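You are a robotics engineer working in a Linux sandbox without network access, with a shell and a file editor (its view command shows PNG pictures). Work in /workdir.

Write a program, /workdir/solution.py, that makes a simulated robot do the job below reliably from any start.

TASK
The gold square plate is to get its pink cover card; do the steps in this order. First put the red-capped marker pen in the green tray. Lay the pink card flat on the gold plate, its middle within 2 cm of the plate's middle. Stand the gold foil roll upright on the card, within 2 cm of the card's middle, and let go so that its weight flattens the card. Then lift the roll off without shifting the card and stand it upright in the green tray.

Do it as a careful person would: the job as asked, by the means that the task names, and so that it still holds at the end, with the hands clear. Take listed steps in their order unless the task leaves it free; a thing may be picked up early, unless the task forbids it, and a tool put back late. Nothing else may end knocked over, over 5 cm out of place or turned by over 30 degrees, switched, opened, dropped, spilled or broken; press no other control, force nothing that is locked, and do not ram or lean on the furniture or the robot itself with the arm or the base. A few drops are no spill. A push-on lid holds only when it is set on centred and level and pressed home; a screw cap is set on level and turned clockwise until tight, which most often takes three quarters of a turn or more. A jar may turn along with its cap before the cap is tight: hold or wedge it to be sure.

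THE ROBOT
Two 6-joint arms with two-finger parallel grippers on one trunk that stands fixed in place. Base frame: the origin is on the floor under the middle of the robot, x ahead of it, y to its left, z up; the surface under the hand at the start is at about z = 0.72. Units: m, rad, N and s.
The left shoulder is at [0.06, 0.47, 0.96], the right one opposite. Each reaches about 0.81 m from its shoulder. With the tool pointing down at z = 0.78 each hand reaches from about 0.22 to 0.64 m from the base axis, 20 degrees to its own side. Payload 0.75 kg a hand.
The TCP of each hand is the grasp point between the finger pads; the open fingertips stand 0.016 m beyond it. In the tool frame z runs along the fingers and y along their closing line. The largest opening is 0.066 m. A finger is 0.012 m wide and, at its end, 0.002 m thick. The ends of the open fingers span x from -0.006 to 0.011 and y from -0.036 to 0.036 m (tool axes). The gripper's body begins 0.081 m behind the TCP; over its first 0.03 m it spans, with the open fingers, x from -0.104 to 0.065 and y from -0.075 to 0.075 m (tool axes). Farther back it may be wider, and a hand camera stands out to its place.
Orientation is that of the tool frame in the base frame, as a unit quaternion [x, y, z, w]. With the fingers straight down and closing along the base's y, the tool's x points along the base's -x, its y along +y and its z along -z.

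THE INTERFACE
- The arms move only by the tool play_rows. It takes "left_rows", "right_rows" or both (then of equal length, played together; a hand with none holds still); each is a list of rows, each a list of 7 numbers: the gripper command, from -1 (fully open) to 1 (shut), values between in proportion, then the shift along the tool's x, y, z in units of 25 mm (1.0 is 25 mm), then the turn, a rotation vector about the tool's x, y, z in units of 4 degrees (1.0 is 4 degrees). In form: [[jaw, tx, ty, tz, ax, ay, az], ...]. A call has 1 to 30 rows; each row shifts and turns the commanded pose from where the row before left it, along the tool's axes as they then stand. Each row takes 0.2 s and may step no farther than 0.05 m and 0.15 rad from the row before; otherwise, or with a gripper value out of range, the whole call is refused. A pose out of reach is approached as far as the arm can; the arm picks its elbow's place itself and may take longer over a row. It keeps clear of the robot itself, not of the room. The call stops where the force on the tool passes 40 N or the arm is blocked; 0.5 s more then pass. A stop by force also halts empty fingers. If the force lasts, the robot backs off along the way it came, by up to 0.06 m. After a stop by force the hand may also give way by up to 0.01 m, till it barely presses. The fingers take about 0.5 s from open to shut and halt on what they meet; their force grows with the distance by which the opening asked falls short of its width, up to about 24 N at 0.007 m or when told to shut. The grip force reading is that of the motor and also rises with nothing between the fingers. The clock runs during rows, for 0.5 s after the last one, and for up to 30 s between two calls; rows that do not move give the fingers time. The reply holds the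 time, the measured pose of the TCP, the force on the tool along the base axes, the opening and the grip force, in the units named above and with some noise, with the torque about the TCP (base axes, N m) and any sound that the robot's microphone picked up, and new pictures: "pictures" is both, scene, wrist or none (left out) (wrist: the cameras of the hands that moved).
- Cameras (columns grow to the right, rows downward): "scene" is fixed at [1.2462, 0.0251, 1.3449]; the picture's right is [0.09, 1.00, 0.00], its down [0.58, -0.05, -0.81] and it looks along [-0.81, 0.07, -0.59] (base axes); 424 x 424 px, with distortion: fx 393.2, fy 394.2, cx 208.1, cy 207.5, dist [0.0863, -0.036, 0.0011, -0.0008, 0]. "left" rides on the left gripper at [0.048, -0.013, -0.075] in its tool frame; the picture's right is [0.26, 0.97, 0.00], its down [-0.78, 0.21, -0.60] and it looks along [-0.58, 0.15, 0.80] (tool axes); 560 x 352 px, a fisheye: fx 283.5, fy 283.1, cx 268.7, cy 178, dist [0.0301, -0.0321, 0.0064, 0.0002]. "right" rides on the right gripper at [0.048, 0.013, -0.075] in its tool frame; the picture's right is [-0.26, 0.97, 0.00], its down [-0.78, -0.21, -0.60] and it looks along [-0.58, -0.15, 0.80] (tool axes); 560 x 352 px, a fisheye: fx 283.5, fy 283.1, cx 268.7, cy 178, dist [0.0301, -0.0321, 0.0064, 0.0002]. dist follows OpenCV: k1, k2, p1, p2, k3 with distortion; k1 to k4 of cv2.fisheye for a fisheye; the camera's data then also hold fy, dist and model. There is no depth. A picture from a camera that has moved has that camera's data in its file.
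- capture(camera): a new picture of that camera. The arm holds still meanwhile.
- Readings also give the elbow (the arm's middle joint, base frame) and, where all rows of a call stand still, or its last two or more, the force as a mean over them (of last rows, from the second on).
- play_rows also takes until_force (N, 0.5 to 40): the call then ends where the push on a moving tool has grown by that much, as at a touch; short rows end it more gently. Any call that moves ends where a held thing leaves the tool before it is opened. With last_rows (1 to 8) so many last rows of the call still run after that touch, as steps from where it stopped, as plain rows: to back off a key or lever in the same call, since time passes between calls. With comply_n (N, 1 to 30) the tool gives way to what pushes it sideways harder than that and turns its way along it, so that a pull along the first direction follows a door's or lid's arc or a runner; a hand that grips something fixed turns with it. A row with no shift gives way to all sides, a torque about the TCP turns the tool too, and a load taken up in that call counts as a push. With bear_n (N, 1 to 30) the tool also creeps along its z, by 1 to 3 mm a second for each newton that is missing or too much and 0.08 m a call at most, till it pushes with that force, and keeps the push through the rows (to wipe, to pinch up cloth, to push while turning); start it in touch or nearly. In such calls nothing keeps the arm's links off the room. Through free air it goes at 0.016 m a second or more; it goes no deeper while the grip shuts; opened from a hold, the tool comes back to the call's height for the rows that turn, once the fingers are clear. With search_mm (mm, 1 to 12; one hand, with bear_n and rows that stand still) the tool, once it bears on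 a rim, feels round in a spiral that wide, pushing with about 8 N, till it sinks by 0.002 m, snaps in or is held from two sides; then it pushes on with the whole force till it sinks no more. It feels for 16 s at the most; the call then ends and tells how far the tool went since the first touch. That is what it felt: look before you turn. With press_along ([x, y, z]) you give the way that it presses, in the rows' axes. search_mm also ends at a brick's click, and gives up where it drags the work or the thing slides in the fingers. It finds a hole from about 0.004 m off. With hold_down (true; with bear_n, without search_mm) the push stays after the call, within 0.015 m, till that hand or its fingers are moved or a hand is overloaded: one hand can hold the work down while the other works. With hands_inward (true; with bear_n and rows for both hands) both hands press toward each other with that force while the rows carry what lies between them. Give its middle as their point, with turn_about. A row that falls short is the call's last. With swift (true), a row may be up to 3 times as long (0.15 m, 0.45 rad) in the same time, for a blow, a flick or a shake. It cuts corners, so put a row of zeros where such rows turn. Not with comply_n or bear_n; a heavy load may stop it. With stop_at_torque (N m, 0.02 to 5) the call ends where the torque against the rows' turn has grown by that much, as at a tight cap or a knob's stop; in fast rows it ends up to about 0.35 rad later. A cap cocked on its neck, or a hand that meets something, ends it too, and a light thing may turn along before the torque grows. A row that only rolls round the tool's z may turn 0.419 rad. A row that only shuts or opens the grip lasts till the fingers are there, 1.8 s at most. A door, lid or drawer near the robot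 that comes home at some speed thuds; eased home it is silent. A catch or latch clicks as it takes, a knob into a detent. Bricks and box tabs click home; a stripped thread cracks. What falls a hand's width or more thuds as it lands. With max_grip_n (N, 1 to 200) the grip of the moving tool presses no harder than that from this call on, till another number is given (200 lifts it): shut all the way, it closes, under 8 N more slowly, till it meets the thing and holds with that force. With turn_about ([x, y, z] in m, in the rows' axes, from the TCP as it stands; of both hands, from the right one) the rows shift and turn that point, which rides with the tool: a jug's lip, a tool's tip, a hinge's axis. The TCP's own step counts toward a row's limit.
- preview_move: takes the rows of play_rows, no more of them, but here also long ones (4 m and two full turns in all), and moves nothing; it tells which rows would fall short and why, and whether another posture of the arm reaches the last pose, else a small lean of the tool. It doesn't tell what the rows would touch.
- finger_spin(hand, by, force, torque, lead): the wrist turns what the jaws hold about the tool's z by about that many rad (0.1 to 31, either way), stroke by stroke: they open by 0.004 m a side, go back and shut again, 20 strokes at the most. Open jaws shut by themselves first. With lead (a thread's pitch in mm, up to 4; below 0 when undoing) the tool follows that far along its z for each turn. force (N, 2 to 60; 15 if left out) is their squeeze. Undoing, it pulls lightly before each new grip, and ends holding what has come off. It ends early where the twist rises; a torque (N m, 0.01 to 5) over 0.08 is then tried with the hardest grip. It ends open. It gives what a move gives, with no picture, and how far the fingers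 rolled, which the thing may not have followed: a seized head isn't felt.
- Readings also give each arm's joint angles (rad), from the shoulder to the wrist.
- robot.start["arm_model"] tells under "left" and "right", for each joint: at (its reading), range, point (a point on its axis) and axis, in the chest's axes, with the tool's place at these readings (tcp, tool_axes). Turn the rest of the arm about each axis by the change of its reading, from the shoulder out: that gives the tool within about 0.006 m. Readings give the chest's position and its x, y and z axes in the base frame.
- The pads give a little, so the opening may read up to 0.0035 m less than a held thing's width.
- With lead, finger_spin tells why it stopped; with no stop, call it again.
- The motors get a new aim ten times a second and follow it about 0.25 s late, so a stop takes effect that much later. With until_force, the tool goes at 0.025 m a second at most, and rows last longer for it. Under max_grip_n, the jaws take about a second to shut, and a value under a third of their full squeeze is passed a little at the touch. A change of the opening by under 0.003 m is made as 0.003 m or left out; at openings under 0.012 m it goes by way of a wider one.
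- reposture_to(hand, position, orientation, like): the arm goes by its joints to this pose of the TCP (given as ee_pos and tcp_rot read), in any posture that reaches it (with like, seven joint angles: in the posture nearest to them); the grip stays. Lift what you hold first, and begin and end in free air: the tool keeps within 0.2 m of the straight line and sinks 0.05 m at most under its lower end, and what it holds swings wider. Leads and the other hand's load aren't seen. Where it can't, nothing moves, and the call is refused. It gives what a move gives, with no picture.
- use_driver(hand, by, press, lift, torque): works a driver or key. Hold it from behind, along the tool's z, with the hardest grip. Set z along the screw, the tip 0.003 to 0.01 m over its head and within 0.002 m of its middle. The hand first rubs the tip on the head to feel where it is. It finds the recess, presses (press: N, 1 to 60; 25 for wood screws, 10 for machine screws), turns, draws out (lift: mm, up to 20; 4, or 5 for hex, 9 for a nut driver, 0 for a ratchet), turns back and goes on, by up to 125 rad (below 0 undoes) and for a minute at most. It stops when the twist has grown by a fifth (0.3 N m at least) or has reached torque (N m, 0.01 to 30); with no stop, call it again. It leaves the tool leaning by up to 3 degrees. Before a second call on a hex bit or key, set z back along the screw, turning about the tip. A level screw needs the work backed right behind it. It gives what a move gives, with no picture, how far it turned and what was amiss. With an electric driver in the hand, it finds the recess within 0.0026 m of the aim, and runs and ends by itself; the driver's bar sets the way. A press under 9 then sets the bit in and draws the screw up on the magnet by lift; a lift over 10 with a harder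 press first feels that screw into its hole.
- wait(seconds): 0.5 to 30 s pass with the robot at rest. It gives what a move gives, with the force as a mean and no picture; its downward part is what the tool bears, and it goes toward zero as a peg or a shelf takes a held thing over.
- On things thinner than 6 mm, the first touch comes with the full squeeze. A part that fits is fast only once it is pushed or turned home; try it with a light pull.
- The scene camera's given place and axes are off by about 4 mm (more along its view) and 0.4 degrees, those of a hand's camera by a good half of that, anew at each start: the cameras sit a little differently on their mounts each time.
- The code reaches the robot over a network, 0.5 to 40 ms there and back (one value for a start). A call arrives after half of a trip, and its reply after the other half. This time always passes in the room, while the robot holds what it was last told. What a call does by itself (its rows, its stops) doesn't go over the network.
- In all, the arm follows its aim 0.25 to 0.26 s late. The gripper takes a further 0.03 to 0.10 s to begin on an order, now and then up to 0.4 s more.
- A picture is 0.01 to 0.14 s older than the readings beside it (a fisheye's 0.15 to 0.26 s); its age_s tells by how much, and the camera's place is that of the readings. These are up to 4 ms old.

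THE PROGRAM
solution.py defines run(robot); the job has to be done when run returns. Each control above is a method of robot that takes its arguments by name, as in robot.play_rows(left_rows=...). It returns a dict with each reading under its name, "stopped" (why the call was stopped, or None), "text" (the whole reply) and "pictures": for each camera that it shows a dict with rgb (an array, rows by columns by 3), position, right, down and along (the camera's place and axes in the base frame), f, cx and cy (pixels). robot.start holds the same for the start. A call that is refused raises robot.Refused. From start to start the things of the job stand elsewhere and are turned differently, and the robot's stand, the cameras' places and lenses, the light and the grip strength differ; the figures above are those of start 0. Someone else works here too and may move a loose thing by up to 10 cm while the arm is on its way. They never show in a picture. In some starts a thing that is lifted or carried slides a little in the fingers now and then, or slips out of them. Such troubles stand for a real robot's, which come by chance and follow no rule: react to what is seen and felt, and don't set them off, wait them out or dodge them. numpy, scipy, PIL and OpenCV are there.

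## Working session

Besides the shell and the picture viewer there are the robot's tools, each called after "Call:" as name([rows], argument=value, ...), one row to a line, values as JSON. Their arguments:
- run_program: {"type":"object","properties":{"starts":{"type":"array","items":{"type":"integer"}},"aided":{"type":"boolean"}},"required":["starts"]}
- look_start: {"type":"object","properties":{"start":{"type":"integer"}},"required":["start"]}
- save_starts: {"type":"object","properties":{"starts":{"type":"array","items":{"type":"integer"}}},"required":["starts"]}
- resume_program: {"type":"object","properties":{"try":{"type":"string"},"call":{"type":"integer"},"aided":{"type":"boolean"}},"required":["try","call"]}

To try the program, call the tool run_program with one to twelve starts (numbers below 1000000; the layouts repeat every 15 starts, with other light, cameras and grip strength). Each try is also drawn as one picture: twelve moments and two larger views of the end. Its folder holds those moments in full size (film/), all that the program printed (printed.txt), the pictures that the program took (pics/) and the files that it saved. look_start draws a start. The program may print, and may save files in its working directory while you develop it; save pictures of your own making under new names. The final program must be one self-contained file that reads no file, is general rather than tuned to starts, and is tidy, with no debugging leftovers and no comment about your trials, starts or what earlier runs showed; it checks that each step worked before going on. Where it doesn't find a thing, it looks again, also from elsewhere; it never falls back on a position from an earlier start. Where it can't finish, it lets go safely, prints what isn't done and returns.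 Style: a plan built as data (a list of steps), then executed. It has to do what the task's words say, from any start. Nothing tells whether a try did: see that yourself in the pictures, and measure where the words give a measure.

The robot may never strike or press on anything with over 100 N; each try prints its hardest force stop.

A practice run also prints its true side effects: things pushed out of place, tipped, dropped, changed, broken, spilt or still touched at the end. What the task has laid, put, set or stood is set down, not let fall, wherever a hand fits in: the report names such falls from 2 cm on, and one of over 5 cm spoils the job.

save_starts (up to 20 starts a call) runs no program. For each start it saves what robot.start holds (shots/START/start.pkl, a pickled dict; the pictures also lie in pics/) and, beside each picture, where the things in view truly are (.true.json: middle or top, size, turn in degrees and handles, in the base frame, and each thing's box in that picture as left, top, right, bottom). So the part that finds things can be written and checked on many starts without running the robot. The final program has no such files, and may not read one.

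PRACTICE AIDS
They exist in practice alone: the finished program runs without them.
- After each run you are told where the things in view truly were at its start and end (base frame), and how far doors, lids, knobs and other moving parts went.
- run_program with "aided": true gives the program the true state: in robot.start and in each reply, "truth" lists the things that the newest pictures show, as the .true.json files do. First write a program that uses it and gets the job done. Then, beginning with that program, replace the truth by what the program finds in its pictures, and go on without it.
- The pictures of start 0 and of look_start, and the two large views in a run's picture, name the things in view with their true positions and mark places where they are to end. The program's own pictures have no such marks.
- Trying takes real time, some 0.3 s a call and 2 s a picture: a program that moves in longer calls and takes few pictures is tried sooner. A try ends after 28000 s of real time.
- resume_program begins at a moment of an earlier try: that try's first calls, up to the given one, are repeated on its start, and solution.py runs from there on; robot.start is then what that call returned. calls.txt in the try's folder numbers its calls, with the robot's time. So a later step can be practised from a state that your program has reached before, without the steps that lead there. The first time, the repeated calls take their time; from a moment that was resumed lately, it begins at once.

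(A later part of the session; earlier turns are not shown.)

```bash
cd /workdir && cat src/b_vision.py
```

```text
# ---------------------------------------------------------------- pictures

def sample(image, uv):
    """The image's values at sub-pixel places given as (rows, columns, 2)."""
    return cv2.remap(image, uv.astype(np.float32), None, cv2.INTER_LINEAR, borderMode=cv2.BORDER_REPLICATE)


def grown(mask, pixels):
    disc = cv2.getStructuringElement(cv2.MORPH_ELLIPSE, (2 * pixels + 1, 2 * pixels + 1))
    return cv2.dilate(mask.astype(np.uint8), disc) > 0


def opened(mask, pixels):
    """A mask without its thin parts."""
    return grown(~grown(~mask, pixels), pixels)


def distance_to(mask):
    return cv2.distanceTransform((~mask).astype(np.uint8), cv2.DIST_L2, 3)


def linked(mask, seeds):
    """The blobs of a mask that meet the seeds."""
    _, blobs = cv2.connectedComponents(mask.astype(np.uint8))
    return mask & np.isin(blobs, blobs[seeds])


def in_work_area(points):
    return (points[..., 0] > 0.1) & (points[..., 0] < 0.95) & (np.abs(points[..., 1]) < 1.0)


class Lens:
    """Turns pixels into rays of the camera's own frame, and back."""

    def __init__(self, picture):
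        self.fisheye = picture['model'] == 'fisheye'
        self.f, self.dist = picture['f'], np.array(picture['dist'], float)
        self.K = np.array([[self.f, 0, picture['cx']], [0, picture['fy'], picture['cy']], [0, 0, 1]])
        self.shape = picture['rgb'].shape[:2]

    def rays(self, uv):
        undistort = cv2.fisheye.undistortPoints if self.fisheye else cv2.undistortPoints
        xy = undistort(np.array(uv, float).reshape(-1, 1, 2), self.K, self.dist)[:, 0]
        return unit(np.c_[xy, np.ones(len(xy))])

    def pixels(self, points):
        k, off_axis = self.dist, np.maximum(np.hypot(points[:, 0], points[:, 1]), 1e-9)
        angle = np.arctan2(off_axis, points[:, 2])
        if self.fisheye:
            a2 = np.minimum(angle, 1.3) ** 2
            xy = points[:, :2] * (angle * (1 + a2 * np.polyval(k[3::-1], a2)) / off_axis)[:, None]
        else:
            xy = points[:, :2] * (np.tan(np.minimum(angle, 1.3)) / off_axis)[:, None]
            x, y = np.clip(xy, -0.8, 0.8).T
            r2 = x * x + y * y
            xy = xy * (1 + k[0] * r2 + k[1] * r2 ** 2)[:, None] + np.c_[
                2 * k[2] * x * y + k[3] * (r2 + 2 * x * x), k[2] * (r2 + 2 * y * y) + 2 * k[3] * x * y]
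        return xy @ self.K[:2, :2] + self.K[:2, 2]


def silhouette(points):
    """The corners, in order, of a convex body's outline as seen from the origin."""
    directions = unit(points)
    pole = unit(directions.mean(0))
    for _ in range(20):
        lean = directions @ pole
        if lean.min() > 0.1:
            break
        pole = unit(pole + 0.2 * directions[lean.argmin()])
    across = unit(np.cross(pole, [0.6, 0.8, 0.01]))
    flat = directions @ np.c_[across, np.cross(pole, across)] / np.maximum(directions @ pole, 0.02)[:, None]
    return points[cv2.convexHull(flat.astype(np.float32), returnPoints=False)[:, 0]]


def facing_end(roll, camera):
    """The roll's end that is turned to the camera: glare can take its colour away."""
    return turned([(0.0405 * np.sign(roll.local(camera.p)[2]), 0.0262)])


def picture_pose(picture):
    return Pose(picture['position'], np.array([picture['right'], picture['down'], picture['along']]).T)


Outline = namedtuple('Outline', 'rays normals beside')


class View:
    """A picture sorted into the things' colours. A hand's view has a mount: its pose in the tool frame."""

    def __init__(self, picture, camera, blockers, mount=None):
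        self.lens, self.camera, self.mount = Lens(picture), camera, mount
        rows, columns = np.indices(self.lens.shape)
        self.hidden = grown(self.mask(blockers, camera), 5)
        self.hidden[[0, 1, -2, -1]] = self.hidden[:, [0, 1, -2, -1]] = True
        if self.lens.fisheye:
            self.hidden |= np.hypot(columns - picture['cx'], rows - picture['cy']) > 1.07 * self.lens.f
        rgb = cv2.GaussianBlur(picture['rgb'].astype(np.float32), (0, 0), 0.7)
        self.rgb = rgb / self.table_colour(rgb, np.c_[columns[::8, ::8].ravel(), rows[::8, ::8].ravel()])
        self.labels, self.saturation = self.sort_colours()
        self.outlines = {colour: self.trace(colour) for colour in COLOURS}

    def mask(self, bodies, camera):
        """The pixels that convex bodies cover."""
        mask = np.zeros(self.lens.shape, np.uint8)
        for body in bodies:
            corners = silhouette(camera.local(body))
            edges = np.linspace(corners, np.roll(corners, -1, 0), 6, endpoint=False, axis=1).reshape(-1, 3)
            if (unit(edges)[:, 2] > 0.3).any():
                cv2.fillPoly(mask, [np.round(self.lens.pixels(edges) * 8).astype(np.int32)], 1, shift=3)
        return mask > 0

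    def on_plane(self, uv, height):
        """Where pixels meet a level plane; far away for those that look above it."""
        rays = self.lens.rays(uv) @ self.camera.R.T
        return self.camera.p + rays * ((height - self.camera.p[2]) / np.minimum(rays[:, 2], -1e-3))[:, None]

    def table_colour(self, rgb, uv):
        uv = uv[~self.hidden[uv[:, 1], uv[:, 0]]]
        on_table = in_work_area(self.on_plane(uv, TABLE))
        colours = rgb[uv[:, 1], uv[:, 0]] + 1
        dull = (np.ptp(colours, axis=1) < 0.33 * colours.max(1)) & (colours.max(1) < 200)
        colours = colours[next(keep for keep in (dull & on_table, dull, dull | True) if keep.sum() > 30)]
        brightness = colours.mean(1, keepdims=True)
        return (np.median(colours / brightness, 0) * np.median(brightness)).astype(np.float32)

    def sort_colours(self):
        hue, saturation, value = cv2.split(cv2.cvtColor(self.rgb, cv2.COLOR_RGB2HSV))
        chroma = saturation * value
        labels = np.zeros(self.lens.shape, np.uint8)
        labels[(hue > 295) & (hue <= 343) & (saturation > 0.17) & (chroma > 0.22)] = PINK
        labels[(hue > 100) & (hue < 175) & (saturation > 0.22) & (chroma > 0.10)] = GREEN
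        red = ((hue > 343) | (hue < 13)) & (saturation > 0.38) & (chroma > 0.3)
        labels[red & ~grown(labels == PINK, 1) | red & (saturation > 0.5)] = RED
        gold = (hue > 17) & (hue < 65) & (saturation > np.where(value > 1.6, 0.1, 0.22)) & (chroma > 0.20)
        labels[gold] = GOLD
        # Foil turns olive in the tray and red on the card, and the cap orange: such hues go with the nearest pure one.
        warm, thin = ((hue > 343) | (hue < 108)) & (saturation > 0.4) & (chroma > 0.08), 2 if self.mount else 1
        pure_gold = opened(gold & (hue > 26), thin)
        pure_red = opened(red & (saturation > 0.5) & ((hue > 343) | (hue < 5)), thin)
        golden = distance_to(pure_gold) < distance_to(pure_red)
        labels[linked(opened(gold | warm, thin), pure_gold) & golden] = GOLD
        labels[linked(warm | gold, pure_red) & ~golden & ((hue > 343) | (hue < 65))] = RED
        around = cv2.morphologyEx(value, cv2.MORPH_OPEN, np.ones((71, 71) if self.mount else (19, 19)))
        white = np.isin(labels, (GREY, GOLD)) & (saturation < 0.25) & (value > 1.55 * around) & (value > 1.4)
        labels[linked(white, grown(labels == RED, 6 if self.mount else 3))] = WHITE
        if self.mount:
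            labels[(labels == RED) & ~linked(labels == RED, opened(labels == RED, 2))] = GREY
        for colour in COLOURS:
            _, blobs, stats, _ = cv2.connectedComponentsWithStats((labels == colour).astype(np.uint8))
            labels[(labels == colour) & (stats[blobs, cv2.CC_STAT_AREA] < 8)] = GREY
        return labels, saturation

    def trace(self, colour):
        """Sub-pixel points along the sharp outer edges of a colour, with their normals and the pixels beside them."""
        mask = (opened(self.labels == colour, 1) if self.mount else self.labels == colour).astype(np.uint8)
        contours, _ = cv2.findContours(mask, cv2.RETR_EXTERNAL, cv2.CHAIN_APPROX_NONE)
        points = np.vstack([c[::3 if self.mount else 1, 0] for c in contours] + [np.zeros((0, 2), int)])
        points = points[~self.hidden[points[:, 1], points[:, 0]]]
        if len(points) == 0:
            return None
        cv2.drawContours(mask, contours, -1, 1, -1)
        soft = cv2.GaussianBlur(mask.astype(np.float32), (0, 0), 1.8)
        normals = -unit(np.stack([cv2.Sobel(soft, -1, *d)[points[:, 1], points[:, 0]] for d in ((1, 0), (0, 1))], 1))
        line = points[:, None] + normals[:, None] * np.r_[-7, np.arange(-2.0, 3.01, 0.5), 8][:, None]
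        profile = sample(self.rgb, line)
        near, far = (norm(profile[:, i] - profile[:, -1 - i]) for i in (1, 0))
        sharp = (near > 0.55 * far) & (near > 0.1 * norm(profile[:, 1]))
        profile = profile[:, 1:-1] - (colour != WHITE) * 0.8 * profile[:, 1:-1].mean(2, keepdims=True)
        step = profile[:, 0] - profile[:, -1]
        share = np.einsum('nkc,nc->nk', profile - profile[:, -1:], step) / ((step ** 2).sum(1)[:, None] + 1e-9)
        edge = points + normals * (0.5 * np.clip(share, 0, 1).sum(1) - 2.25)[:, None]
        outside = np.clip(np.round(line[sharp, -2]).astype(int), 0, np.array(self.lens.shape[::-1]) - 1)
        rays = self.lens.rays(edge)
        normals = unit(np.cross(self.lens.rays(edge + normals[:, ::-1] * [-1, 1]) - rays, rays))
        return Outline(rays[sharp], normals[sharp], (outside[:, 1], outside[:, 0])) if sharp.any() else None

    def seen_from(self, poses):
        return self.camera if self.mount is None or 'hand' not in poses else poses['hand'] @ self.mount

    def cover(self, name, poses):
        """The pixels that show something which would hide this thing."""
        camera, own = self.seen_from(poses), poses[name]
        cover = np.zeros(self.lens.shape, bool)
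        for other in set(poses) & set(SHAPES) - {name}:
            pose, tints = poses[other], [tint for tint, _ in SHAPES[other].parts if tint != SHAPES[name].parts[0][0]]
            sights = np.array([own.p, pose.p]) - camera.p
            sizes = norm(np.array([SHAPES[name].half, SHAPES[other].half])) / norm(sights)
            if norm(np.subtract(*unit(sights))) > sizes.sum():
                continue
            if other == 'tray' and in_tray(poses, own.p):
                cover |= (self.labels == GREEN) & ~self.mask([pose.place(TRAY_MOUTH)], camera)
            elif pose.p[2] > span(name, own)[1] or (np.diff(norm(sights)) < 0 and own.p[2] < span(other, pose)[1]):
                cover |= np.isin(self.labels, tints) | self.mask([pose.place(BODY[other])], camera)
        return cover

    def evidence(self, name, poses):
        """The share of a thing that should be in sight, and how well the picture bears it out (up to 1)."""
        camera, pose = self.seen_from(poses), poses[name]
        parts = [(colour, pose.place(points)) for colour, points in SHAPES[name].parts if colour != WHITE
                 or self.mount is None]
        wanted = np.max([colour * self.mask([points], camera) for colour, points in parts], 0)
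        inside = wanted != GREY
        if inside.sum() < 20:
            return 0.0, 0.0
        coloured = np.isin(self.labels, [colour for colour, _ in parts])
        covered = self.hidden | grown(self.cover(name, poses), 1)
        if name == 'roll' and self.mount:
            covered |= self.mask([pose.place(facing_end(pose, camera))], camera)
        core = inside & ~grown(~inside, 1) & ~covered
        if core.sum() < 15:
            return 0.0, 0.0
        twin = {'roll': 'plate', 'plate': 'roll'}.get(name)
        if twin in poses:
            covered = covered | grown(self.mask([poses[twin].place(BODY[twin])], camera), 3)
        ring = grown(inside, 5) & ~grown(inside, 2) & ~covered
        match = (self.labels == wanted)[core].mean() - 2 * (coloured[ring].mean() if ring.any() else 0.0)
        lowest, highest = SHAPES[name].saturation
        if (core & coloured).any() and not lowest <= np.median(self.saturation[core & coloured]) <= highest:
            match -= 0.45
        corners = self.lens.pixels(camera.local(np.vstack([points for _, points in parts])))
        framed = ((corners >= 0) & (corners < self.lens.shape[::-1])).all(1).mean()
        return max(framed, 0.2) * core.sum() / (inside & ~grown(~inside, 1)).sum(), match


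def finger_contrast(picture, mount):
    """How sharp the picture is across the open fingers' edges, for each trial shift of the camera's mount."""
    lens = Lens(picture)
    ends = np.vstack([FINGER_EDGES, FINGER_EDGES * [1, -1, 1]])
    counts = np.ceil(np.linalg.norm(ends[:, 1] - ends[:, 0], axis=1) / 0.003).astype(int) + 3
    points = np.vstack([np.linspace(a, b, n + 2)[1:-1] for (a, b), n in zip(ends, counts)])
    along = np.repeat(unit(ends[:, 1] - ends[:, 0]), counts, axis=0)
    uv = lens.pixels(mount.local(points))
    normals = unit(lens.pixels(mount.local(points + 0.001 * along)) - uv)[:, ::-1] * [-1, 1]
    slopes = np.stack([((lens.pixels(mount.local(points - 0.001 * axis)) - uv) * normals).sum(1) / 0.001
                       for axis in np.eye(3)], 1)
    grey = np.log(cv2.GaussianBlur(picture['rgb'].astype(np.float32).mean(2), (0, 0), 1.0) + 12)
    steps = np.arange(-60, 60.1, 0.5)
    profile = sample(grey, uv[:, None] + normals[:, None] * steps[:, None])
    sharpness = np.sqrt(np.abs(np.gradient(profile, axis=1)) + 0.004)
    index = np.clip(np.round((MOUNT_SHIFTS @ slopes.T - steps[0]) * 2).astype(int), 0, len(steps) - 1)
    return sharpness[np.arange(len(points)), index].mean(1)


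MOUNT_SHIFTS = block(*[np.arange(-0.008, 0.0081, 0.0005)] * 3)


# ---------------------------------------------------------------- fitting the model to pictures

SHAPE_ERROR = 0.0006


def slack(shift, lift, tilt, turn):
    """How far a pose may be off, as a covariance: sideways and upward in m, tilted and turned in degrees."""
    return np.diag([shift, shift, lift, deg(tilt), deg(tilt), deg(turn)]) ** 2


def resting_slack(name, pose, shift, turn):
    """A resting thing may only slide and turn; a standing roll looks the same however it is turned."""
    return slack(shift, 1e-5, 0.01, 0.01 if name == 'roll' and upright(pose) else turn)


def match_outline(view, camera, body, outline, side, scale):
    """For outline points: their miss in pixels from a convex body's outline, its normal there and its point.

    The colour lies inside that outline if side is 1, and outside it if side is -1.
    """
    corners = silhouette(camera.local(body))
    following = np.roll(corners, -1, 0)
    normals = unit(np.cross(corners, following))
    normals *= -np.sign((normals @ corners.mean(0)).sum())
    misses = view.lens.f * outline.rays @ normals.T
    agreement = side * outline.normals @ normals.T
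    edge = (misses - 6 * scale * (1 - agreement)).argmax(1)
    each = np.arange(len(edge))
    a, b, normal = corners[edge], following[edge], normals[edge]
    across = np.cross(outline.rays, normal)
    from_a, from_b = (a * across).sum(1), (b * across).sum(1)
    point = a + (b - a) * np.clip(from_a / (from_a - from_b + 1e-12), 0, 1)[:, None]
    miss = misses[each, edge]
    distance = np.maximum(np.abs(miss), misses.max(1)) + np.where(agreement[each, edge] < 0.75, 1e3, 0)
    return miss, distance, normal @ camera.R.T, camera.place(point)


Part = namedtuple('Part', 'name points side usable')
Fit = namedtuple('Fit', 'poses slacks score')


def parts_of_colour(view, colour, poses):
    """The parts that may own a colour's edge points, each with the points at which nothing hides it."""
    parts = [(name, points, 1) for name in poses if name in SHAPES for tint, points in SHAPES[name].parts
             if tint == colour]
    if colour == GOLD and 'roll' in poses and view.mount:
        parts.append(('roll', facing_end(poses['roll'], view.seen_from(poses)), -1))
    return [Part(*part, ~view.cover(part[0], poses)[view.outlines[colour].beside]) for part in parts]


def fit(views, prior, slacks, scales, held=None, start=None):
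    """Move the poses named in slacks, 'hand' among them, till the things' outlines lie on the pictures' edges.

    Scales tell, round by round, how many mm off an edge may be. The held thing rides with the hand, and its
    slack is along the hand's axes. Returns the poses, the slack left in them, and how much they explain.
    """
    poses = dict(start or prior)
    columns = {name: slice(6 * i, 6 * i + 6) for i, name in enumerate(slacks)}
    colours = {tint for name in (SHAPES if 'hand' in slacks else slacks) for tint, _ in SHAPES[name].parts}
    pieces = [(view, view.outlines[colour], parts_of_colour(view, colour, poses))
              for view in views for colour in colours if view.outlines[colour]]
    for scale in scales:
        normal_matrix, gradient, score = np.zeros((6 * len(slacks),) * 2), np.zeros(6 * len(slacks)), 0.0
        for name, spread in slacks.items():
            expected, axes = prior[name], np.eye(3)
            if name == held:
                expected, axes = poses['hand'] @ prior['hand'].inv() @ expected, poses['hand'].R
            axes, offset = np.kron(np.eye(2), axes), poses[name].offset(expected)
            weight = axes @ np.linalg.inv(spread) @ axes.T
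            normal_matrix[columns[name], columns[name]] = weight
            gradient[columns[name]] = weight @ offset
            score -= offset @ weight @ offset
        for view, outline, parts in pieces:
            camera = view.seen_from(poses)
            widths = np.clip([0.001 * scale * view.lens.f / norm(poses[part.name].p - camera.p) for part in parts],
                             2 if view.mount else 1, 40)
            matches = [match_outline(view, camera, poses[part.name].place(part.points), outline, part.side, width)
                       for part, width in zip(parts, widths)]
            owner = np.argmin([distance for _, distance, _, _ in matches], 0) if parts else None
            for i, (part, (miss, distance, normal, point), width) in enumerate(zip(parts, matches, widths)):
                weight = ((owner == i) & part.usable) * np.maximum(1 - (distance / (2.5 * width)) ** 2, 0) ** 2
                score += weight.sum()
                magnified = view.lens.f / norm(point - camera.p)
                weight *= (12 if view.mount else 3) / (weight.sum() + 25)
                weight /= max(1.0, width / 4) ** 2 + (SHAPE_ERROR * magnified) ** 2
                push = -normal * magnified[:, None]
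                jacobian = np.zeros((len(miss), len(gradient)))
                for mover, share in ((part.name, 1), ('hand', (part.name == held) - (view.mount is not None))):
                    if mover in slacks:
                        jacobian[:, columns[mover]] = share * np.c_[push, np.cross(point - poses[mover].p, push)]
                normal_matrix += jacobian.T @ (jacobian * weight[:, None])
                gradient += jacobian.T @ (miss * weight)
        step, hand = -np.linalg.solve(normal_matrix, gradient), poses.get('hand')
        for name in slacks:
            poses[name] = poses[name].moved(step[columns[name]][:3], step[columns[name]][3:])
        if held:
            poses[held] = poses['hand'] @ hand.inv() @ poses[held]
    covariance = np.linalg.inv(normal_matrix)
    return Fit(poses, {name: covariance[part, part] for name, part in columns.items()}, score)


def set_on(height, name, pose):
    return pose.moved((height - span(name, pose)[0]) * UP)


def rested(view, name, pose, things, height=None):
    """Fit a thing that rests on something, from a guess; returns its pose, share in sight and match."""
    for scales in ((22, 15, 9, 6, 4, 2, 2), (4, 3, 2, 2)):
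        pose = set_on(height or support(name, pose.p, things), name, pose)
        pose = fit([view], {**things, name: pose}, {name: resting_slack(name, pose, 0.05, 60)}, scales).poses[name]
    return (pose, *view.evidence(name, {**things, name: pose}))


def search(view, name, things):
    """Look all over a picture for a thing, in each way that it can rest; returns its pose or None."""
    others = {other: pose for other, pose in things.items() if other != name}
    shape = SHAPES[name]
    attitudes = list(rot_z(shape.yaws))
    if name == 'roll':
        attitudes += list(rot_z(deg([0, 45, 90, 135])) @ rot_y(np.pi / 2))
    heights = [None, ROLL_TOP] if name == 'card' else [None]
    mask = view.labels == shape.parts[0][0]
    blobs = [mask]
    if shape.parts[0][0] == GOLD:
        blobs.append(mask & (view.saturation > shape.saturation[0]) & (view.saturation < shape.saturation[1]))
    if name == 'card':
        blobs.append(grown(mask, int(0.035 * view.lens.f / norm(view.camera.p - [0.5, 0, TABLE]))))
    seeds = []
    for blob in blobs:
        _, _, stats, centres = cv2.connectedComponentsWithStats(blob.astype(np.uint8))
        for area, centre in zip(stats[1:, cv2.CC_STAT_AREA], centres[1:]):
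            spot = view.on_plane(centre, TABLE + shape.half[2])[0]
            size = area * (norm(spot - view.camera.p) / view.lens.f) ** 2
            if in_work_area(spot) and size > 0.15 * shape.half[0] * shape.half[1] and all(
                    norm(centre - seed) > 3 for _, seed in seeds):
                seeds.append((size, centre))
    best, best_score = None, 0.0
    for (_, centre), height, R in itertools.product(sorted(seeds, key=lambda s: -s[0])[:6], heights, attitudes):
        spot = view.on_plane(centre, (height or TABLE) + shape.half[2])[0]
        pose, share, match = rested(view, name, Pose(spot - (0.042 * R[:, 0] if name == 'pen' else 0), R), others,
                                    height)
        score = match + 0.2 * share + 0.05 * (pose.R[2, 2] > 0.9)
        borne = height is None or 'roll' not in things or roll_under(pose, things)
        if share > 0.2 and match > 0.65 and score > best_score and borne and in_work_area(pose.p):
            best, best_score = pose, score
    return best


TABLE_SPOTS = block(np.arange(20, 170) * 0.005, np.arange(-170, 170) * 0.005, [TABLE])


def clutter(view, things, before):
    """Which of the table's spots do not look plain and empty; where the view is blocked they stay as before."""
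    shade = np.log(cv2.GaussianBlur(view.rgb, (0, 0), 0.8) + 0.15)
    edges = np.hypot(cv2.Sobel(shade, -1, 1, 0), cv2.Sobel(shade, -1, 0, 1)).max(2) / 8
    blocked = view.hidden | grown(view.mask([pose.place(BODY[name]) for name, pose in things.items()], view.camera), 5)
    uv = view.lens.pixels(view.camera.local(TABLE_SPOTS)).reshape(-1, 100, 2)
    blocked, busy = (sample(mask.astype(np.float32), uv).ravel() > 0.3
                     for mask in (blocked, (edges > 0.055) | (view.labels != GREY)))
    return np.where(blocked, before, busy)
```

```bash
cd /workdir && cat src/c_arm.py
```

```text
# ---------------------------------------------------------------- an arm

SHOULDER, WRIST = 1, 4
STRAIGHT_WRIST = 0.28
# Friction and weight leave a joint this far from its aim after it has risen (first row) or fallen (second row).
BARE_PLAY = np.array([[-3, 3, -4, -5, -2, -3], [3, 35, 10, 5, 8, 3]]) / 1000
LOAD_PLAY = np.array([[0, 22, 4, 0, 0, 0], [0, 45, 8, 0, 0, 0]]) / 1000
SAME_ERROR = np.r_[deg([1.0, 1.0, 1.5, 2.5, 2.5, 3.0]), 0.008, 0.008]
LOCAL_ERROR = np.r_[0.0025, 0.0025, 0.0025, deg([0.6, 0.6, 0.6])]


class Arm:
    """An arm's six joints, its moves, and what is known of how far its readings are off.

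    The error has fourteen numbers: an offset for each joint, a level shift against the scene camera, and a
    shift and turn that hold only near the place where they were found.
    """

    def __init__(self, robot, side):
        self.robot, self.side = robot, side
        start, model = robot.start, robot.start['arm_model'][side]
        points = np.array(model['point'])
        upper = points[3] - points[1]
        self.shoulder = start['chest position'] + points[1]
        self.lengths = norm(np.array([upper, points[5] - points[3], model['tcp'] - points[5]]))
        self.crank = np.arctan2(np.cross(UP, upper) @ model['axis'][1], upper[2]) - model['at'][1]
        self.sense = np.sign(model['axis'][0][2])
        self.limits = np.delete(model['range'], 2, 0).T
        self.read(start)
        self.aim, self.opening = self.q - BARE_PLAY.mean(0) / 2, OPEN
        self.play = self.bare_play = BARE_PLAY
        self.stopped_at = []
        self.error, self.doubt = np.zeros(14), np.diag(np.r_[SAME_ERROR, LOCAL_ERROR] ** 2)
        self.checked_at = self.pose
        shift = self.sensitivity()[:3] * (np.arange(14) < 6)
        gain = self.doubt @ shift.T @ np.linalg.inv(shift @ self.doubt @ shift.T + 0.006 ** 2 * np.eye(3))
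        self.doubt -= gain @ shift @ self.doubt
        self.given_mount = self.chain(self.q)[2].inv() @ picture_pose(start['pictures'][side])
        self.mount, self.mount_scores = self.given_mount, 0.0
        self.find_mount(start['pictures'][side])

    # ---- kinematics

    def chain(self, q):
        """The elbow, the wrist and the tool's pose at these joint angles."""
        a, b, c, d, e, f = np.moveaxis(q, -1, 0)
        base = rot_z(self.sense * a)
        elbow = self.shoulder + self.lengths[0] * (base @ rot_y(b + self.crank))[..., 2]
        forearm = base @ rot_y(b + c)
        wrist = elbow + self.lengths[1] * forearm[..., 2]
        R = forearm @ rot_z(self.sense * d) @ rot_y(e) @ rot_z(self.sense * f)
        return elbow, wrist, Pose(wrist + self.lengths[2] * R[..., 2], R)

    def pose_at(self, q, error=None):
        """Where the tool truly is when the joints read so."""
        error = self.error if error is None else error
        return self.chain(q + error[:6])[2].moved(error[8:11] + [*error[6:8], 0], error[11:])

    @property
    def pose(self):
        return self.pose_at(self.q)

    @property
    def branch(self):
        return np.sign(self.q[WRIST])

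    def solve(self, pose, branch):
        """The readings that truly give these poses, the wrist bent to one side; NaN where out of reach."""
        pose = pose.moved(-self.error[8:11] - [*self.error[6:8], 0], -self.error[11:])
        upper, fore, hand = self.lengths
        wrist = pose.p - hand * pose.R[..., 2] - self.shoulder
        turn, out, up, far = bearing(wrist), norm(wrist[..., :2]), wrist[..., 2], norm(wrist)
        cosine = (upper ** 2 + far ** 2 - fore ** 2) / (2 * upper * far)
        lean = np.arctan2(out, up) - np.arccos(np.where(np.abs(cosine) < 1, cosine, np.nan))
        slope = np.arctan2(out - upper * np.sin(lean), up - upper * np.cos(lean))
        M = np.swapaxes(rot_z(turn) @ rot_y(slope), -1, -2) @ pose.R
        side = np.asarray(branch)[..., None]
        q = np.stack([self.sense * turn, lean - self.crank, slope - lean + self.crank,
                      self.sense * bearing(side * M[..., :, 2]), branch * np.arccos(np.clip(M[..., 2, 2], -1, 1)),
                      self.sense * bearing(side * M[..., 2, :] * [-1, 1, 1])], -1)
        return q - self.error[:6]

    def strain(self, q, heft=0.0):
        """The cost of postures near a limit, a straight elbow or a straight wrist; infinite for those past it.

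        Near a straight elbow the joints' friction reads as a great force on the tool, the more so with a load.
        Postures in which the arm has been stopped cost more, too.
        """
        spare = np.minimum(q - self.limits[0], self.limits[1] - q) * [1, 3, 1, 1, 1, 1]
        elbow, wrist = q[..., 2] - self.crank, np.abs(q[..., WRIST])
        cost = (excess(spare, 0.5, -0.4).sum(-1) + excess(wrist, 0.7, -0.35) + 0.03 * q[..., 3] ** 2
                + excess(elbow, 0.9, -0.5) + excess(elbow, 0.62 + 0.22 * heft, -0.06) + excess(elbow, 2.3, 0.3))
        cost += sum(4 * np.exp(-(norm(q - posture) / 0.5) ** 2) for posture in self.stopped_at)
        return np.where((spare.min(-1) > 0.1) & (elbow > 0.25) & (wrist > STRAIGHT_WRIST + 0.04), cost, np.inf)

    def at_height(self, q, height):
        """The same postures with the shoulder turned so that the tool is at this height."""
        q = np.array(q)
        for _ in range(3):
            tool = self.pose_at(q).p
            q[..., SHOULDER] += (tool[..., 2] - height) / np.maximum(apart(tool, self.shoulder), 0.2)
        return q

    def bodies(self):
        """Convex bodies that cover the arm; the first four are the fingers."""
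        elbow, wrist, _ = self.chain(self.q + self.error[:6])
        joint = 0.045 * unit(block((-1, 0, 1), (-1, 0, 1), (-1, 0, 1)))
        links = [np.vstack([a + joint, b + joint]) for a, b in ((self.shoulder, elbow), (elbow, wrist))]
        return [self.pose.place(part) for part in finger_parts(self.width) + HAND_BODY] + links

    # ---- the error in the readings

    def sensitivity(self):
        pose = self.pose
        return np.array([self.pose_at(self.q, self.error + 1e-4 * e).offset(pose) for e in np.eye(14)]).T / 1e-4

    def expected(self):
        """The hand's pose and its slack, once the local error has faded with the way gone since the last look."""
        way = self.pose.offset(self.checked_at)
        kept = np.r_[np.ones(8), np.full(6, 0.93 * np.exp(-norm(way[:3]) / 0.2 - norm(way[3:])))]
        self.error = kept * self.error
        self.doubt = np.outer(kept, kept) * self.doubt + np.diag((1 - kept ** 2) * np.r_[SAME_ERROR, LOCAL_ERROR] ** 2)
        self.checked_at, H = self.pose, self.sensitivity()
        return self.pose, H @ self.doubt @ H.T

    def correct(self, found, slack_left):
        """Take in where a picture shows the hand to be; False, and more doubt, if that is hard to believe."""
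        H = self.sensitivity()
        expected = H @ self.doubt @ H.T
        surprise = found.offset(self.pose)
        if surprise @ np.linalg.solve(expected, surprise) > 60:
            self.doubt = self.doubt + np.diag(np.r_[SAME_ERROR, LOCAL_ERROR] ** 2) / 4
            return False
        gain = self.doubt @ H.T @ np.linalg.inv(expected)
        self.error = self.error + gain @ surprise
        self.error[8:] += found.offset(self.pose)
        self.doubt = self.doubt - gain @ (expected - slack_left) @ gain.T
        return True

    def find_mount(self, picture):
        if self.width > OPEN - 0.001:
            self.mount_scores = self.mount_scores + finger_contrast(picture, self.given_mount)
            self.mount = self.given_mount.moved(MOUNT_SHIFTS[self.mount_scores.argmax()])

    # ---- moves

    def read(self, reply):
        self.q = np.delete(np.array(reply[self.side + '_joint angles'], float), 2)
        self.width, self.squeeze = reply[self.side + '_width'], reply[self.side + '_gripper_force']

    def call(self, control, **arguments):
        try:
            reply = getattr(self.robot, control)(**arguments)
        except self.robot.Refused as refusal:
            raise Trouble(f'the {self.side} arm refused a move: {refusal}') from None
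        self.read(reply)
        if reply['stopped'] or 'out of reach' in reply['text']:
            self.aim = self.q
            if 'left the tool' not in reply['text']:
                self.stopped_at.append(self.q)
                if control == 'play_rows':
                    self.relax()
            raise Trouble(f"the {self.side} arm stopped: {reply['stopped'] or 'out of reach'}")

    def reposture(self, aim):
        tool = self.chain(aim)[2]
        self.call('reposture_to', hand=self.side, position=tool.p.tolist(),
                  orientation=Rotation.from_matrix(tool.R).as_quat().tolist(), like=np.insert(aim, 2, 0).tolist())
        self.aim = aim

    def relax(self):
        """Command the arm to where it is, so that it presses on nothing and its commanded pose is known."""
        self.reposture(self.q - self.play.mean(0))

    def play_aims(self, aims, openings):
        """Send the commanded joint angles and openings as rows of the tool's own steps."""
        rows, before = [], self.aim
        for aim, opening in zip(aims, openings):
            way = self.chain(aim)[2].offset(self.chain(before)[2])
            pieces = int(max(norm(way[:3]) / 0.045, norm(way[3:]) / 0.135)) + 1
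            for after in np.linspace(before, aim, pieces + 1)[1:]:
                step = (self.chain(before)[2].inv() @ self.chain(after)[2]).offset(Pose())
                rows.append((after, opening, [1 - 2 * opening / OPEN, *step[:3] / 0.025, *step[3:] / deg(4)]))
                before = after
        for first in range(0, len(rows), 30):
            batch = rows[first:first + 30]
            self.call('play_rows', **{self.side + '_rows': [[float(v) for v in row] for _, _, row in batch]})
            self.aim, self.opening, _ = batch[-1]

    def follow(self, path, opening=None):
        """Go through joint angles, leading each joint by its play, and learn that play from where they end."""
        lag, aims = self.q - self.aim, []
        for before, q in zip([self.q, *path], path):
            lag = np.clip(lag - 20 * (q - before), *self.play)
            aims.append(q - lag)
        self.play_aims(aims, np.linspace(self.opening, self.opening if opening is None else opening, len(aims) + 1)[1:])
        led = lag == self.play
        self.play = np.sort(self.play + np.clip(self.q - path[-1], -0.015, 0.015) * (0.35 * led.any(0) + 0.4 * led), 0)

    def line(self, start, end, step):
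        """Joint angles along a straight line of the tool."""
        way = end.offset(start)
        shares = eased(max(norm(way[:3]) / step, norm(way[3:]) / (5 * step)))
        return np.array([self.solve(start.moved(share * way[:3], share * way[3:]), self.branch) for share in shares])

    def move(self, pose, step=0.015, within=np.inf, opening=None, free=True, via=()):
        """Move the tool along straight lines, then trim till it is within that distance of the pose.

        What a move teaches of the joints' play is kept only if it is made in free air.
        """
        corners, play = [self.pose, *via, pose], self.play
        path = np.vstack([self.line(start, end, step) for start, end in zip(corners, corners[1:])])
        if not (np.all((path > self.limits[0]) & (path < self.limits[1])) and np.abs(path[:, WRIST]).min() > 0.15
                and np.abs(np.diff([self.q, *path], axis=0)).max() < 1):
            raise Trouble(f'the {self.side} arm cannot go straight to where it should')
        self.follow(path, opening)
        for _ in range(3):
            if norm(self.pose.p - pose.p) > within:
                self.follow(path[-1:])
        if not free:
            self.play = play

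    def burden(self, heft):
        """Allow for a load's weight in the joints' play."""
        self.bare_play = self.play
        self.play = self.play + heft * apart(self.pose.p, self.shoulder) * LOAD_PLAY

    def unburden(self):
        self.play = self.bare_play

    def sweep(self, path):
        """Follow a long path; where it takes the wrist through straight, the arm gets past that by its joints."""
        bent = np.flatnonzero(np.abs(path[:, WRIST]) > STRAIGHT_WRIST)
        here, there = (bent[(path[bent, WRIST] * self.branch > 0) == same] for same in (True, False))
        if len(here):
            self.follow(path[:here[-1] + 1])
        if len(there):
            self.reposture(path[there[0]])
            self.follow(path[there[0]:])

    def set_opening(self, opening, rows=1):
        if opening != self.opening:
            self.play_aims([self.aim] * (rows + 1), [*np.linspace(self.opening, opening, rows + 1)[1:], opening])


def eased(steps):
    """Shares of a way, about that many steps long, that set out and arrive gently."""
    shares = np.linspace(0, 1, int(1.3 * steps) + 3)[1:]
    return 0.3 * shares + 0.7 * shares ** 2 * (3 - 2 * shares)
```

```bash
cd /workdir && cat src/d_planner.py
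```

```text
# ---------------------------------------------------------------- ways to hold and to set down each thing

def pen_grips(things, arm):
    """Across the barrel, the fingertips just over what it lies on."""
    along, heading, dip, lean, roll = block((-0.02, 0, 0.02), (0, np.pi), deg([90, 78, 67, 58]),
                                            deg([0, -10, 10, -20, 20]), (0, np.pi)).T
    pen = things['pen']
    R = rot_z(pen.yaw) @ rot_x(lean) @ pointing(heading, dip, roll)
    hands = Pose(pen.p + np.outer(along, pen.R[:, 0]), R) @ Pose([-PAD[0], 0, 0])
    tips = hands.place(finger_points(0.026))[..., 2].min(1)
    hands = hands.moved(((span('pen', pen)[0] + 0.002 - tips) / R[:, 2, 2])[:, None] * R[..., 2])
    return hands, (along / 0.03) ** 2 + (lean / deg(12)) ** 2 + excess(dip, deg(80), -deg(35))


def card_grips(things, arm):
    """By its faces where it overhangs, the fingers nearly level and the camera above the card."""
    end, along, across, heading, dip = block((-1, 1), (0.039, 0.045, 0.051), (-0.018, -0.009, 0, 0.009, 0.018),
                                             deg(range(-90, 91, 10)), deg([6, 11])).T
    tip, back = np.c_[-along, across], -np.c_[np.cos(heading), np.sin(heading)]
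    depth = ((SHAPES['card'].half[:2] - tip * np.sign(back)) / np.maximum(np.abs(back), 1e-6)).min(1)
    card = things['card'] @ Pose(R=rot_z((end < 0) * np.pi))
    hands = card @ Pose(np.c_[tip, 0 * end], pointing(heading, dip, arm.sense * np.pi / 2)) @ Pose([-PAD[0], 0, -0.016])
    if 'roll' in things:
        far_rim = ((things['roll'].p - hands.p) * unit(hands.R[..., 2] * [1, 1, 0])).sum(1) + SHAPES['roll'].half[0]
        hands.p[:, 2] = things['card'].p[2] + np.maximum(far_rim, 0.016) * np.tan(dip) + 0.001
    cost = (1.2 * np.sin(heading) ** 2 + 0.6 * np.sin(2 * heading) ** 2 + excess(depth, 0.024, 0.012)
            + excess(depth, 0.018, -0.006) + dip + 0.3 * (np.abs(across) + along) / 0.02)
    return hands, np.where(things['card'].p[2] > TABLE + 0.05, cost, np.inf)


def roll_grips(things, arm):
    """Across its diameter: standing, above its middle, so that it hangs upright; lying, aslant from one end."""
    roll = things['roll']
    if upright(roll):
        heading, dip, spin = block(deg(range(0, 360, 10)), deg([20, 28, 36, 45, 52, 60, 70, 80, 90]), (0, np.pi)).T
        hands = Pose(roll.p + 0.014 * UP, pointing(heading, dip, spin)) @ Pose(-PAD)
        return hands, ((dip - deg(65)) / deg(35)) ** 2 + excess(dip, deg(45), -deg(15)) + 0.3 * spin
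    end, dip, lean, spin = block((0, np.pi), deg(range(20, 66, 5)), deg(range(-30, 31, 10)), (0, np.pi)).T
    along = Pose(roll.p, rot_z(bearing(roll.R[:, 2]) + end))
    hands = along @ Pose([-0.005, 0, 0], rot_x(lean) @ pointing(0, dip, spin)) @ Pose(-PAD)
    clear = hands.place(finger_points(OPEN))[..., 2].min(1) > span('roll', roll)[0] + 0.004
    return hands, np.where(clear, (lean / deg(25)) ** 2, np.inf)


def seated(name, inside):
    """A thing's pose in the tool frame once the jaws have centred it and squared it to their faces."""
    axis = inside.R[:, AXIS.get(name, 2)]
    squared = unit(axis * [1, 0, 1]) if name in AXIS else np.array([0, np.sign(axis[1]), 0])
    return inside.moved([0, -inside.p[1], 0], np.cross(axis, squared))


def spun(rests, costs, angles, extra, things):
    """A round thing may be set down turned about x: the pen to any side, the roll on either end."""
    index, turn = block(range(len(costs)), range(len(angles))).astype(int).T
    return rests[index] @ Pose(R=rot_x(angles[turn])), costs[index] + np.array(extra)[turn]


def leaned(rests, costs, things):
    """The card is brought down tilted, on its far edge, as the hand is too deep to hold it level so low."""
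    index, side, tilt = block(range(len(costs)), range(4), deg([26, 30, 35, 41])).T
    index, half = index.astype(int), SHAPES['card'].half
    outward = rot_z(side * np.pi / 2)
    edge = outward[..., 0] * half
    R = outward @ rot_y(tilt) @ np.swapaxes(outward, 1, 2)
    cards = rests[index] @ Pose(edge, R) @ Pose(-edge)
    points = cards.place(block(np.linspace(-1, 1, 21), np.linspace(-1, 1, 13), [-1]) * half)
    plate = things['plate']
    over_plate = gap('plate', plate, points * [1, 1, 0] + plate.p * UP) < 0.002
    spare = (points[..., 2] - np.where(over_plate, span('plate', plate)[1], TABLE)).min(1)
    return cards.moved(-spare[:, None] * UP), costs[index] + ((tilt - deg(24)) / deg(12)) ** 2


# opening: on the way in and out; widths: what a true hold reads; heft: its weight, in rolls; press: how far past its
# place the soft arm is led to be sure that it is borne; slide: how far it may shift along and about the tool's axes.
Handling = namedtuple('Handling', 'grips attitudes opening widths heft press slide')
HANDLING = {
    'pen': Handling(pen_grips, partial(spun, angles=deg([0, -12, 12, -24, 24]), extra=[0, 0.4, 0.4, 1.2, 1.2]),
                    0.040, (0.011, 0.022), 0.0, 0.001, np.r_[0.001, 0.0007, 0.001, deg([2, 3, 2])]),
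    'card': Handling(card_grips, leaned,
                     OPEN, (0.0004, 0.0035), 0.0, 0.0, np.r_[0.003, 0.001, 0.003, deg([1.5, 6, 1.5])]),
    'roll': Handling(roll_grips, partial(spun, angles=deg([0, 180]), extra=[0, 0]),
                     OPEN, (0.048, 0.060), 1.0, 0.004, np.r_[0.0015, 0.0007, 0.0015, deg([1.5, 4, 1.5])]),
}
APPROACH, HOVER = 0.08, 0.025


def backed_off(name, hands, distance):
    """The hand drawn back from a thing that it has let go: level from under the card, else steeply upward."""
    return hands.moved(-distance * unit(hands.R[..., 2] * [1, 1, 0 if name == 'card' else 1.6]))


# ---------------------------------------------------------------- places: resting poses with their costs

def standing(name, spots, yaws):
    index, yaw = block(range(len(spots)), yaws).T
    return Pose(spots[index.astype(int)] + SHAPES[name].half[2] * UP, rot_z(yaw))


def on_middle_of(bearer, things, name, arm):
    rests = standing(name, np.array([[*things[bearer].p[:2], span(bearer, things[bearer])[1]]]), deg(range(0, 360, 8)))
    return rests, excess(room_round(name, rests, things, bearer, 'plate'), 0.02, -0.015)


def inside_tray(things, name, arm):
    tray = things['tray']
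    spots = tray.place(block(np.linspace(-0.072, 0.072, 9), np.linspace(-0.038, 0.038, 5), [TRAY_FLOOR - tray.p[2]]))
    rests = standing(name, spots, tray.yaw + deg(range(0, 360, 15)))
    room = room_round(name, rests, things)
    cost = excess(room, 0.028, -0.016)
    if name == 'pen':
        cost += 0.6 * np.clip(1 - np.abs(((tray.p - rests.p) * rests.R[..., 1]).sum(1)) / 0.04, 0, 1)
    fits = (room > 0.009) & in_tray(things, rests.place(BODY[name])).all(1)
    return rests[fits], cost[fits]


def within_reach_of(taker, footprints, busy, things, name, arm):
    """Empty table from which an arm can take a thing on. The table is sure to be there between where things stood."""
    taker = taker or arm
    spots = block(np.arange(0.2, 0.7, 0.015), np.arange(-0.75, 0.75, 0.015), [TABLE])
    sides = ConvexHull(footprints[:, :2]).equations
    outside = (spots[:, :2] @ sides[:, :2].T + sides[:, 2]).max(1)
    fits = (outside < 0.01) & (apart(spots, taker.shoulder) < 0.69) & (apart(spots, arm.shoulder) < 0.72)
    tree = KDTree(busy[:, :2])
    fits &= tree.query(spots[:, :2])[0] > 0.03
    yaws = deg(range(0, 360, 15))
    rests, outside = standing(name, spots[fits], yaws), np.repeat(outside[fits], len(yaws))
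    reach = 0.69
    if name == 'pen':
        reach = 0.59 + 0.09 * np.cos(rests.yaw - bearing(rests.p - taker.shoulder)) ** 4
    spare = reach - apart(rests.p, taker.shoulder)
    room = np.minimum(tree.query(rests.place(SURFACE[name])[..., :2])[0].min(1), tree.query(rests.p[:, :2])[0] - 0.025)
    cost = (excess(spare, 0.07, -0.05) + excess(outside, -0.04, 0.035) + excess(room, 0.035, -0.02)
            + excess(room_round(name, rests, things), 0.06, -0.04) + 2 * apart(rests.p, things[name].p))
    fits = (spare > 0) & (room > 0.006)
    return rests[fits], cost[fits]


# ---------------------------------------------------------------- choosing among them

def room_to(things, points, *ignored):
    """The least distance of each set of points from the things and from the shelf on the robot's stand."""
    shelf = np.stack([points[..., 0] - 0.19, np.abs(points[..., 1]) - 0.6, points[..., 2] - 0.83], -1)
    gaps = [gap(name, pose, points) for name, pose in things.items() if name not in ignored]
    return np.min(gaps + [norm(np.maximum(shelf, 0))], 0).min(-1)


def room_round(name, poses, things, *ignored):
    return room_to(things, poses.place(SURFACE[name]), name, *ignored)


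def hand_room(hands, opening, things, name):
    """The room round the hand; its fingers may come up to the named thing and down to the table."""
    body = hands.place(BODY_POINTS)
    return np.minimum.reduce([room_to(things, hands.place(finger_points(opening)), name), room_to(things, body) - 0.004,
                              body[..., 2].min(-1) - TABLE - 0.004])


def cramped(room):
    return np.where(room > 0.006, excess(room, 0.022, -0.012), np.inf)


def cheapest(costs, added, bound=np.inf):
    """The index and total of the cheapest choice, working out the added cost only where it can matter."""
    order, best = np.argsort(costs), None
    for first in range(0, len(order), 40):
        batch = order[first:first + 40]
        batch = batch[costs[batch] < bound]
        if len(batch) == 0:
            break
        totals = costs[batch] + added(batch)
        if totals.min() < bound:
            best, bound = batch[totals.argmin()], totals.min()
    return best, bound


def choose_release(arm, branch, start, name, inside, targets, things, bound=np.inf, inertia=0.25):
    """The best pose for the hand that holds a thing so to set it down, or None, and its cost."""
    poses, costs = targets
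    hands = poses @ inside.inv()
    usable = hands.R[:, 2, 2] < -0.2
    hands, costs = hands[usable], costs[usable]
    q = arm.solve(hands, branch)
    costs = costs + arm.strain(q, HANDLING[name].heft) + inertia * norm(np.nan_to_num(q) - start)
    others = {other: pose for other, pose in things.items() if other != name}

    def added(batch):
        hand = hands[batch]
        ways = [backed_off(name, hand, 0.03), backed_off(name, hand, 0.065), hand.moved(HOVER * UP)]
        postures = [arm.solve(way, branch) for way in ways]
        strain = np.max([arm.strain(p) + 1e3 * (np.abs(p - q[batch]).max(1) > 1) for p in postures], 0)
        opening, bearer = HANDLING[name].opening, 'plate' if name == 'card' else None
        return 0.5 * strain + cramped(np.min([hand_room(way, opening, others, bearer) for way in [hand, *ways[:2]]], 0))

    best, cost = cheapest(costs, added, bound)
    return None if best is None else hands[best], cost


# rest: where the thing is to come to rest.
Route = namedtuple('Route', 'cost arm branch grip place rest', defaults=[None] * 5)
NO_ROUTE = Route(60.0)


def choose_route(arm, name, place, things):
    """The best grip by which this arm can take a thing to a place."""
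    handling, best = HANDLING[name], NO_ROUTE
    targets = handling.attitudes(*place(things, name, arm), things=things)
    grips, grip_costs = handling.grips(things, arm)
    ways = [grips, grips @ Pose([0, 0, -APPROACH / 2]), grips @ Pose([0, 0, -APPROACH]), grips.moved(HOVER * UP)]
    choices = []
    for branch in (1, -1):
        postures = np.array([arm.solve(way, branch) for way in ways])
        costs = grip_costs + arm.strain(postures[0], handling.heft) + 0.5 * arm.strain(postures[1:]).max(0)
        usable = np.flatnonzero(np.isfinite(costs) & (np.ptp(postures, axis=0).max(1) < 1))
        costs = costs[usable] + cramped(np.min([hand_room(way[usable], handling.opening, things, name)
                                                for way in ways[:3]], 0, initial=1.0))
        choices += [(cost, branch, i, postures[0, i]) for cost, i in zip(costs, usable)]
    for cost, branch, i, q in sorted(choices, key=lambda choice: choice[0]):
        if cost >= best.cost:
            break
        inside = seated(name, grips[i].inv() @ things[name])
        release, more = choose_release(arm, branch, q, name, inside, targets, things, best.cost - cost)
        if release is not None:
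            best = Route(cost + more, arm, branch, grips[i], place, release @ inside)
    return best


def slide_ends(things):
    """Where to press on a card that lies askew, so that the plate bears the push, and where to draw that spot to."""
    card, plate = things['card'], things['plate']
    way = (plate.p - card.p) * [1, 1, 0]
    start = plate.p + (SHAPES['plate'].half[2] + 0.002) * UP - unit(way) * min(norm(way), 0.03)
    if (np.abs(card.local(start)) > SHAPES['card'].half - 0.006)[:2].any():
        raise Trouble('the card lies off the plate, where it cannot be taken up')
    return start, start + unit(way) * min(norm(way), 0.06)


def choose_slide(arm, things):
    """The best way for this arm to set its shut fingertips on the card and slide it."""
    heading, dip, spin = block(deg(range(0, 360, 15)), deg([90, 75, 60, 50, 40]), (0, np.pi)).T
    R, others = pointing(heading, dip, spin), {name: pose for name, pose in things.items() if name != 'card'}
    ways = [Pose(spot + lift * UP - R @ TIP, R) for spot in slide_ends(things) for lift in (0, APPROACH)]
    postures = np.array([arm.solve(way, 1) for way in ways])
    costs = (arm.strain(postures).max(0) + 1e3 * (np.ptp(postures, axis=0).max(1) > 1) + excess(dip, deg(75), -deg(30))
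             + cramped(np.min([hand_room(way, 0.0, others, 'plate') for way in ways], 0)))
    best = costs.argmin()
    return Route(costs[best], arm, 1, ways[0][best]) if costs[best] < NO_ROUTE.cost else NO_ROUTE


# A path may be bent aside at the waist, or drawn in or out at the elbow.
DETOURS = [np.r_[waist, 0, elbow, 0, 0, 0] for waist, elbow in ((0, 0), (0, 0.15), (0.08, 0), (-0.08, 0), (0, -0.1))]


def choose_path(arm, goal, things, load):
    """Joint angles from here to the goal, no higher than is needed to clear all things; load is in the tool frame."""
    points = np.vstack([finger_points(max(arm.width, arm.opening)), BODY_POINTS, load])
    margin = 0.02 if len(load) else 0.035
    ends = np.array([arm.q, goal])
    heights = arm.pose_at(ends).p[:, 2]

    def room(q):
        placed = arm.pose_at(q).place(points)
        return np.minimum(room_to(things, placed), placed[..., 2].min(-1) - TABLE - 0.005)

    def steps(a, b):
        way = arm.pose_at(np.linspace(a, b, 9)).p
        return max(norm(np.diff(way, axis=0)).sum() / 0.03, np.abs(b - a)[3:].sum() / 0.11, np.abs(b - a).max() / 0.1)

    start_room, goal_room = np.minimum(room(ends) - 0.005, margin)
    best, best_spare = None, -np.inf
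    tops = np.arange(0.95 if goal[WRIST] * arm.branch < 0 else min(heights.min(), 1.05), 1.12, 0.015)
    for detour, top in itertools.product(DETOURS, tops):
        a, b = arm.at_height(ends + detour, np.maximum(heights, top))
        shares = eased(steps(a, b))
        across = arm.at_height(a + np.outer(shares, b - a), np.maximum(heights[0] + shares * np.diff(heights), top))
        up, down = (np.linspace(c, d, int(steps(c, d) * 1.5 + 1.5))[1:] for c, d in ((arm.q, a), (b, goal)))
        path = np.vstack([up, across, down, goal])
        tool = arm.pose_at(path).p
        needed = np.minimum(start_room + 0.25 * norm(tool - arm.pose.p), goal_room + 0.25 * norm(tool - tool[-1]))
        spare = (room(path) - np.minimum(needed, margin)).min()
        if spare >= 0:
            return path
        if spare > best_spare:
            best, best_spare = path, spare
    if best_spare < -0.01:
        raise Trouble(f'the {arm.side} arm has no free way')
    return best
```

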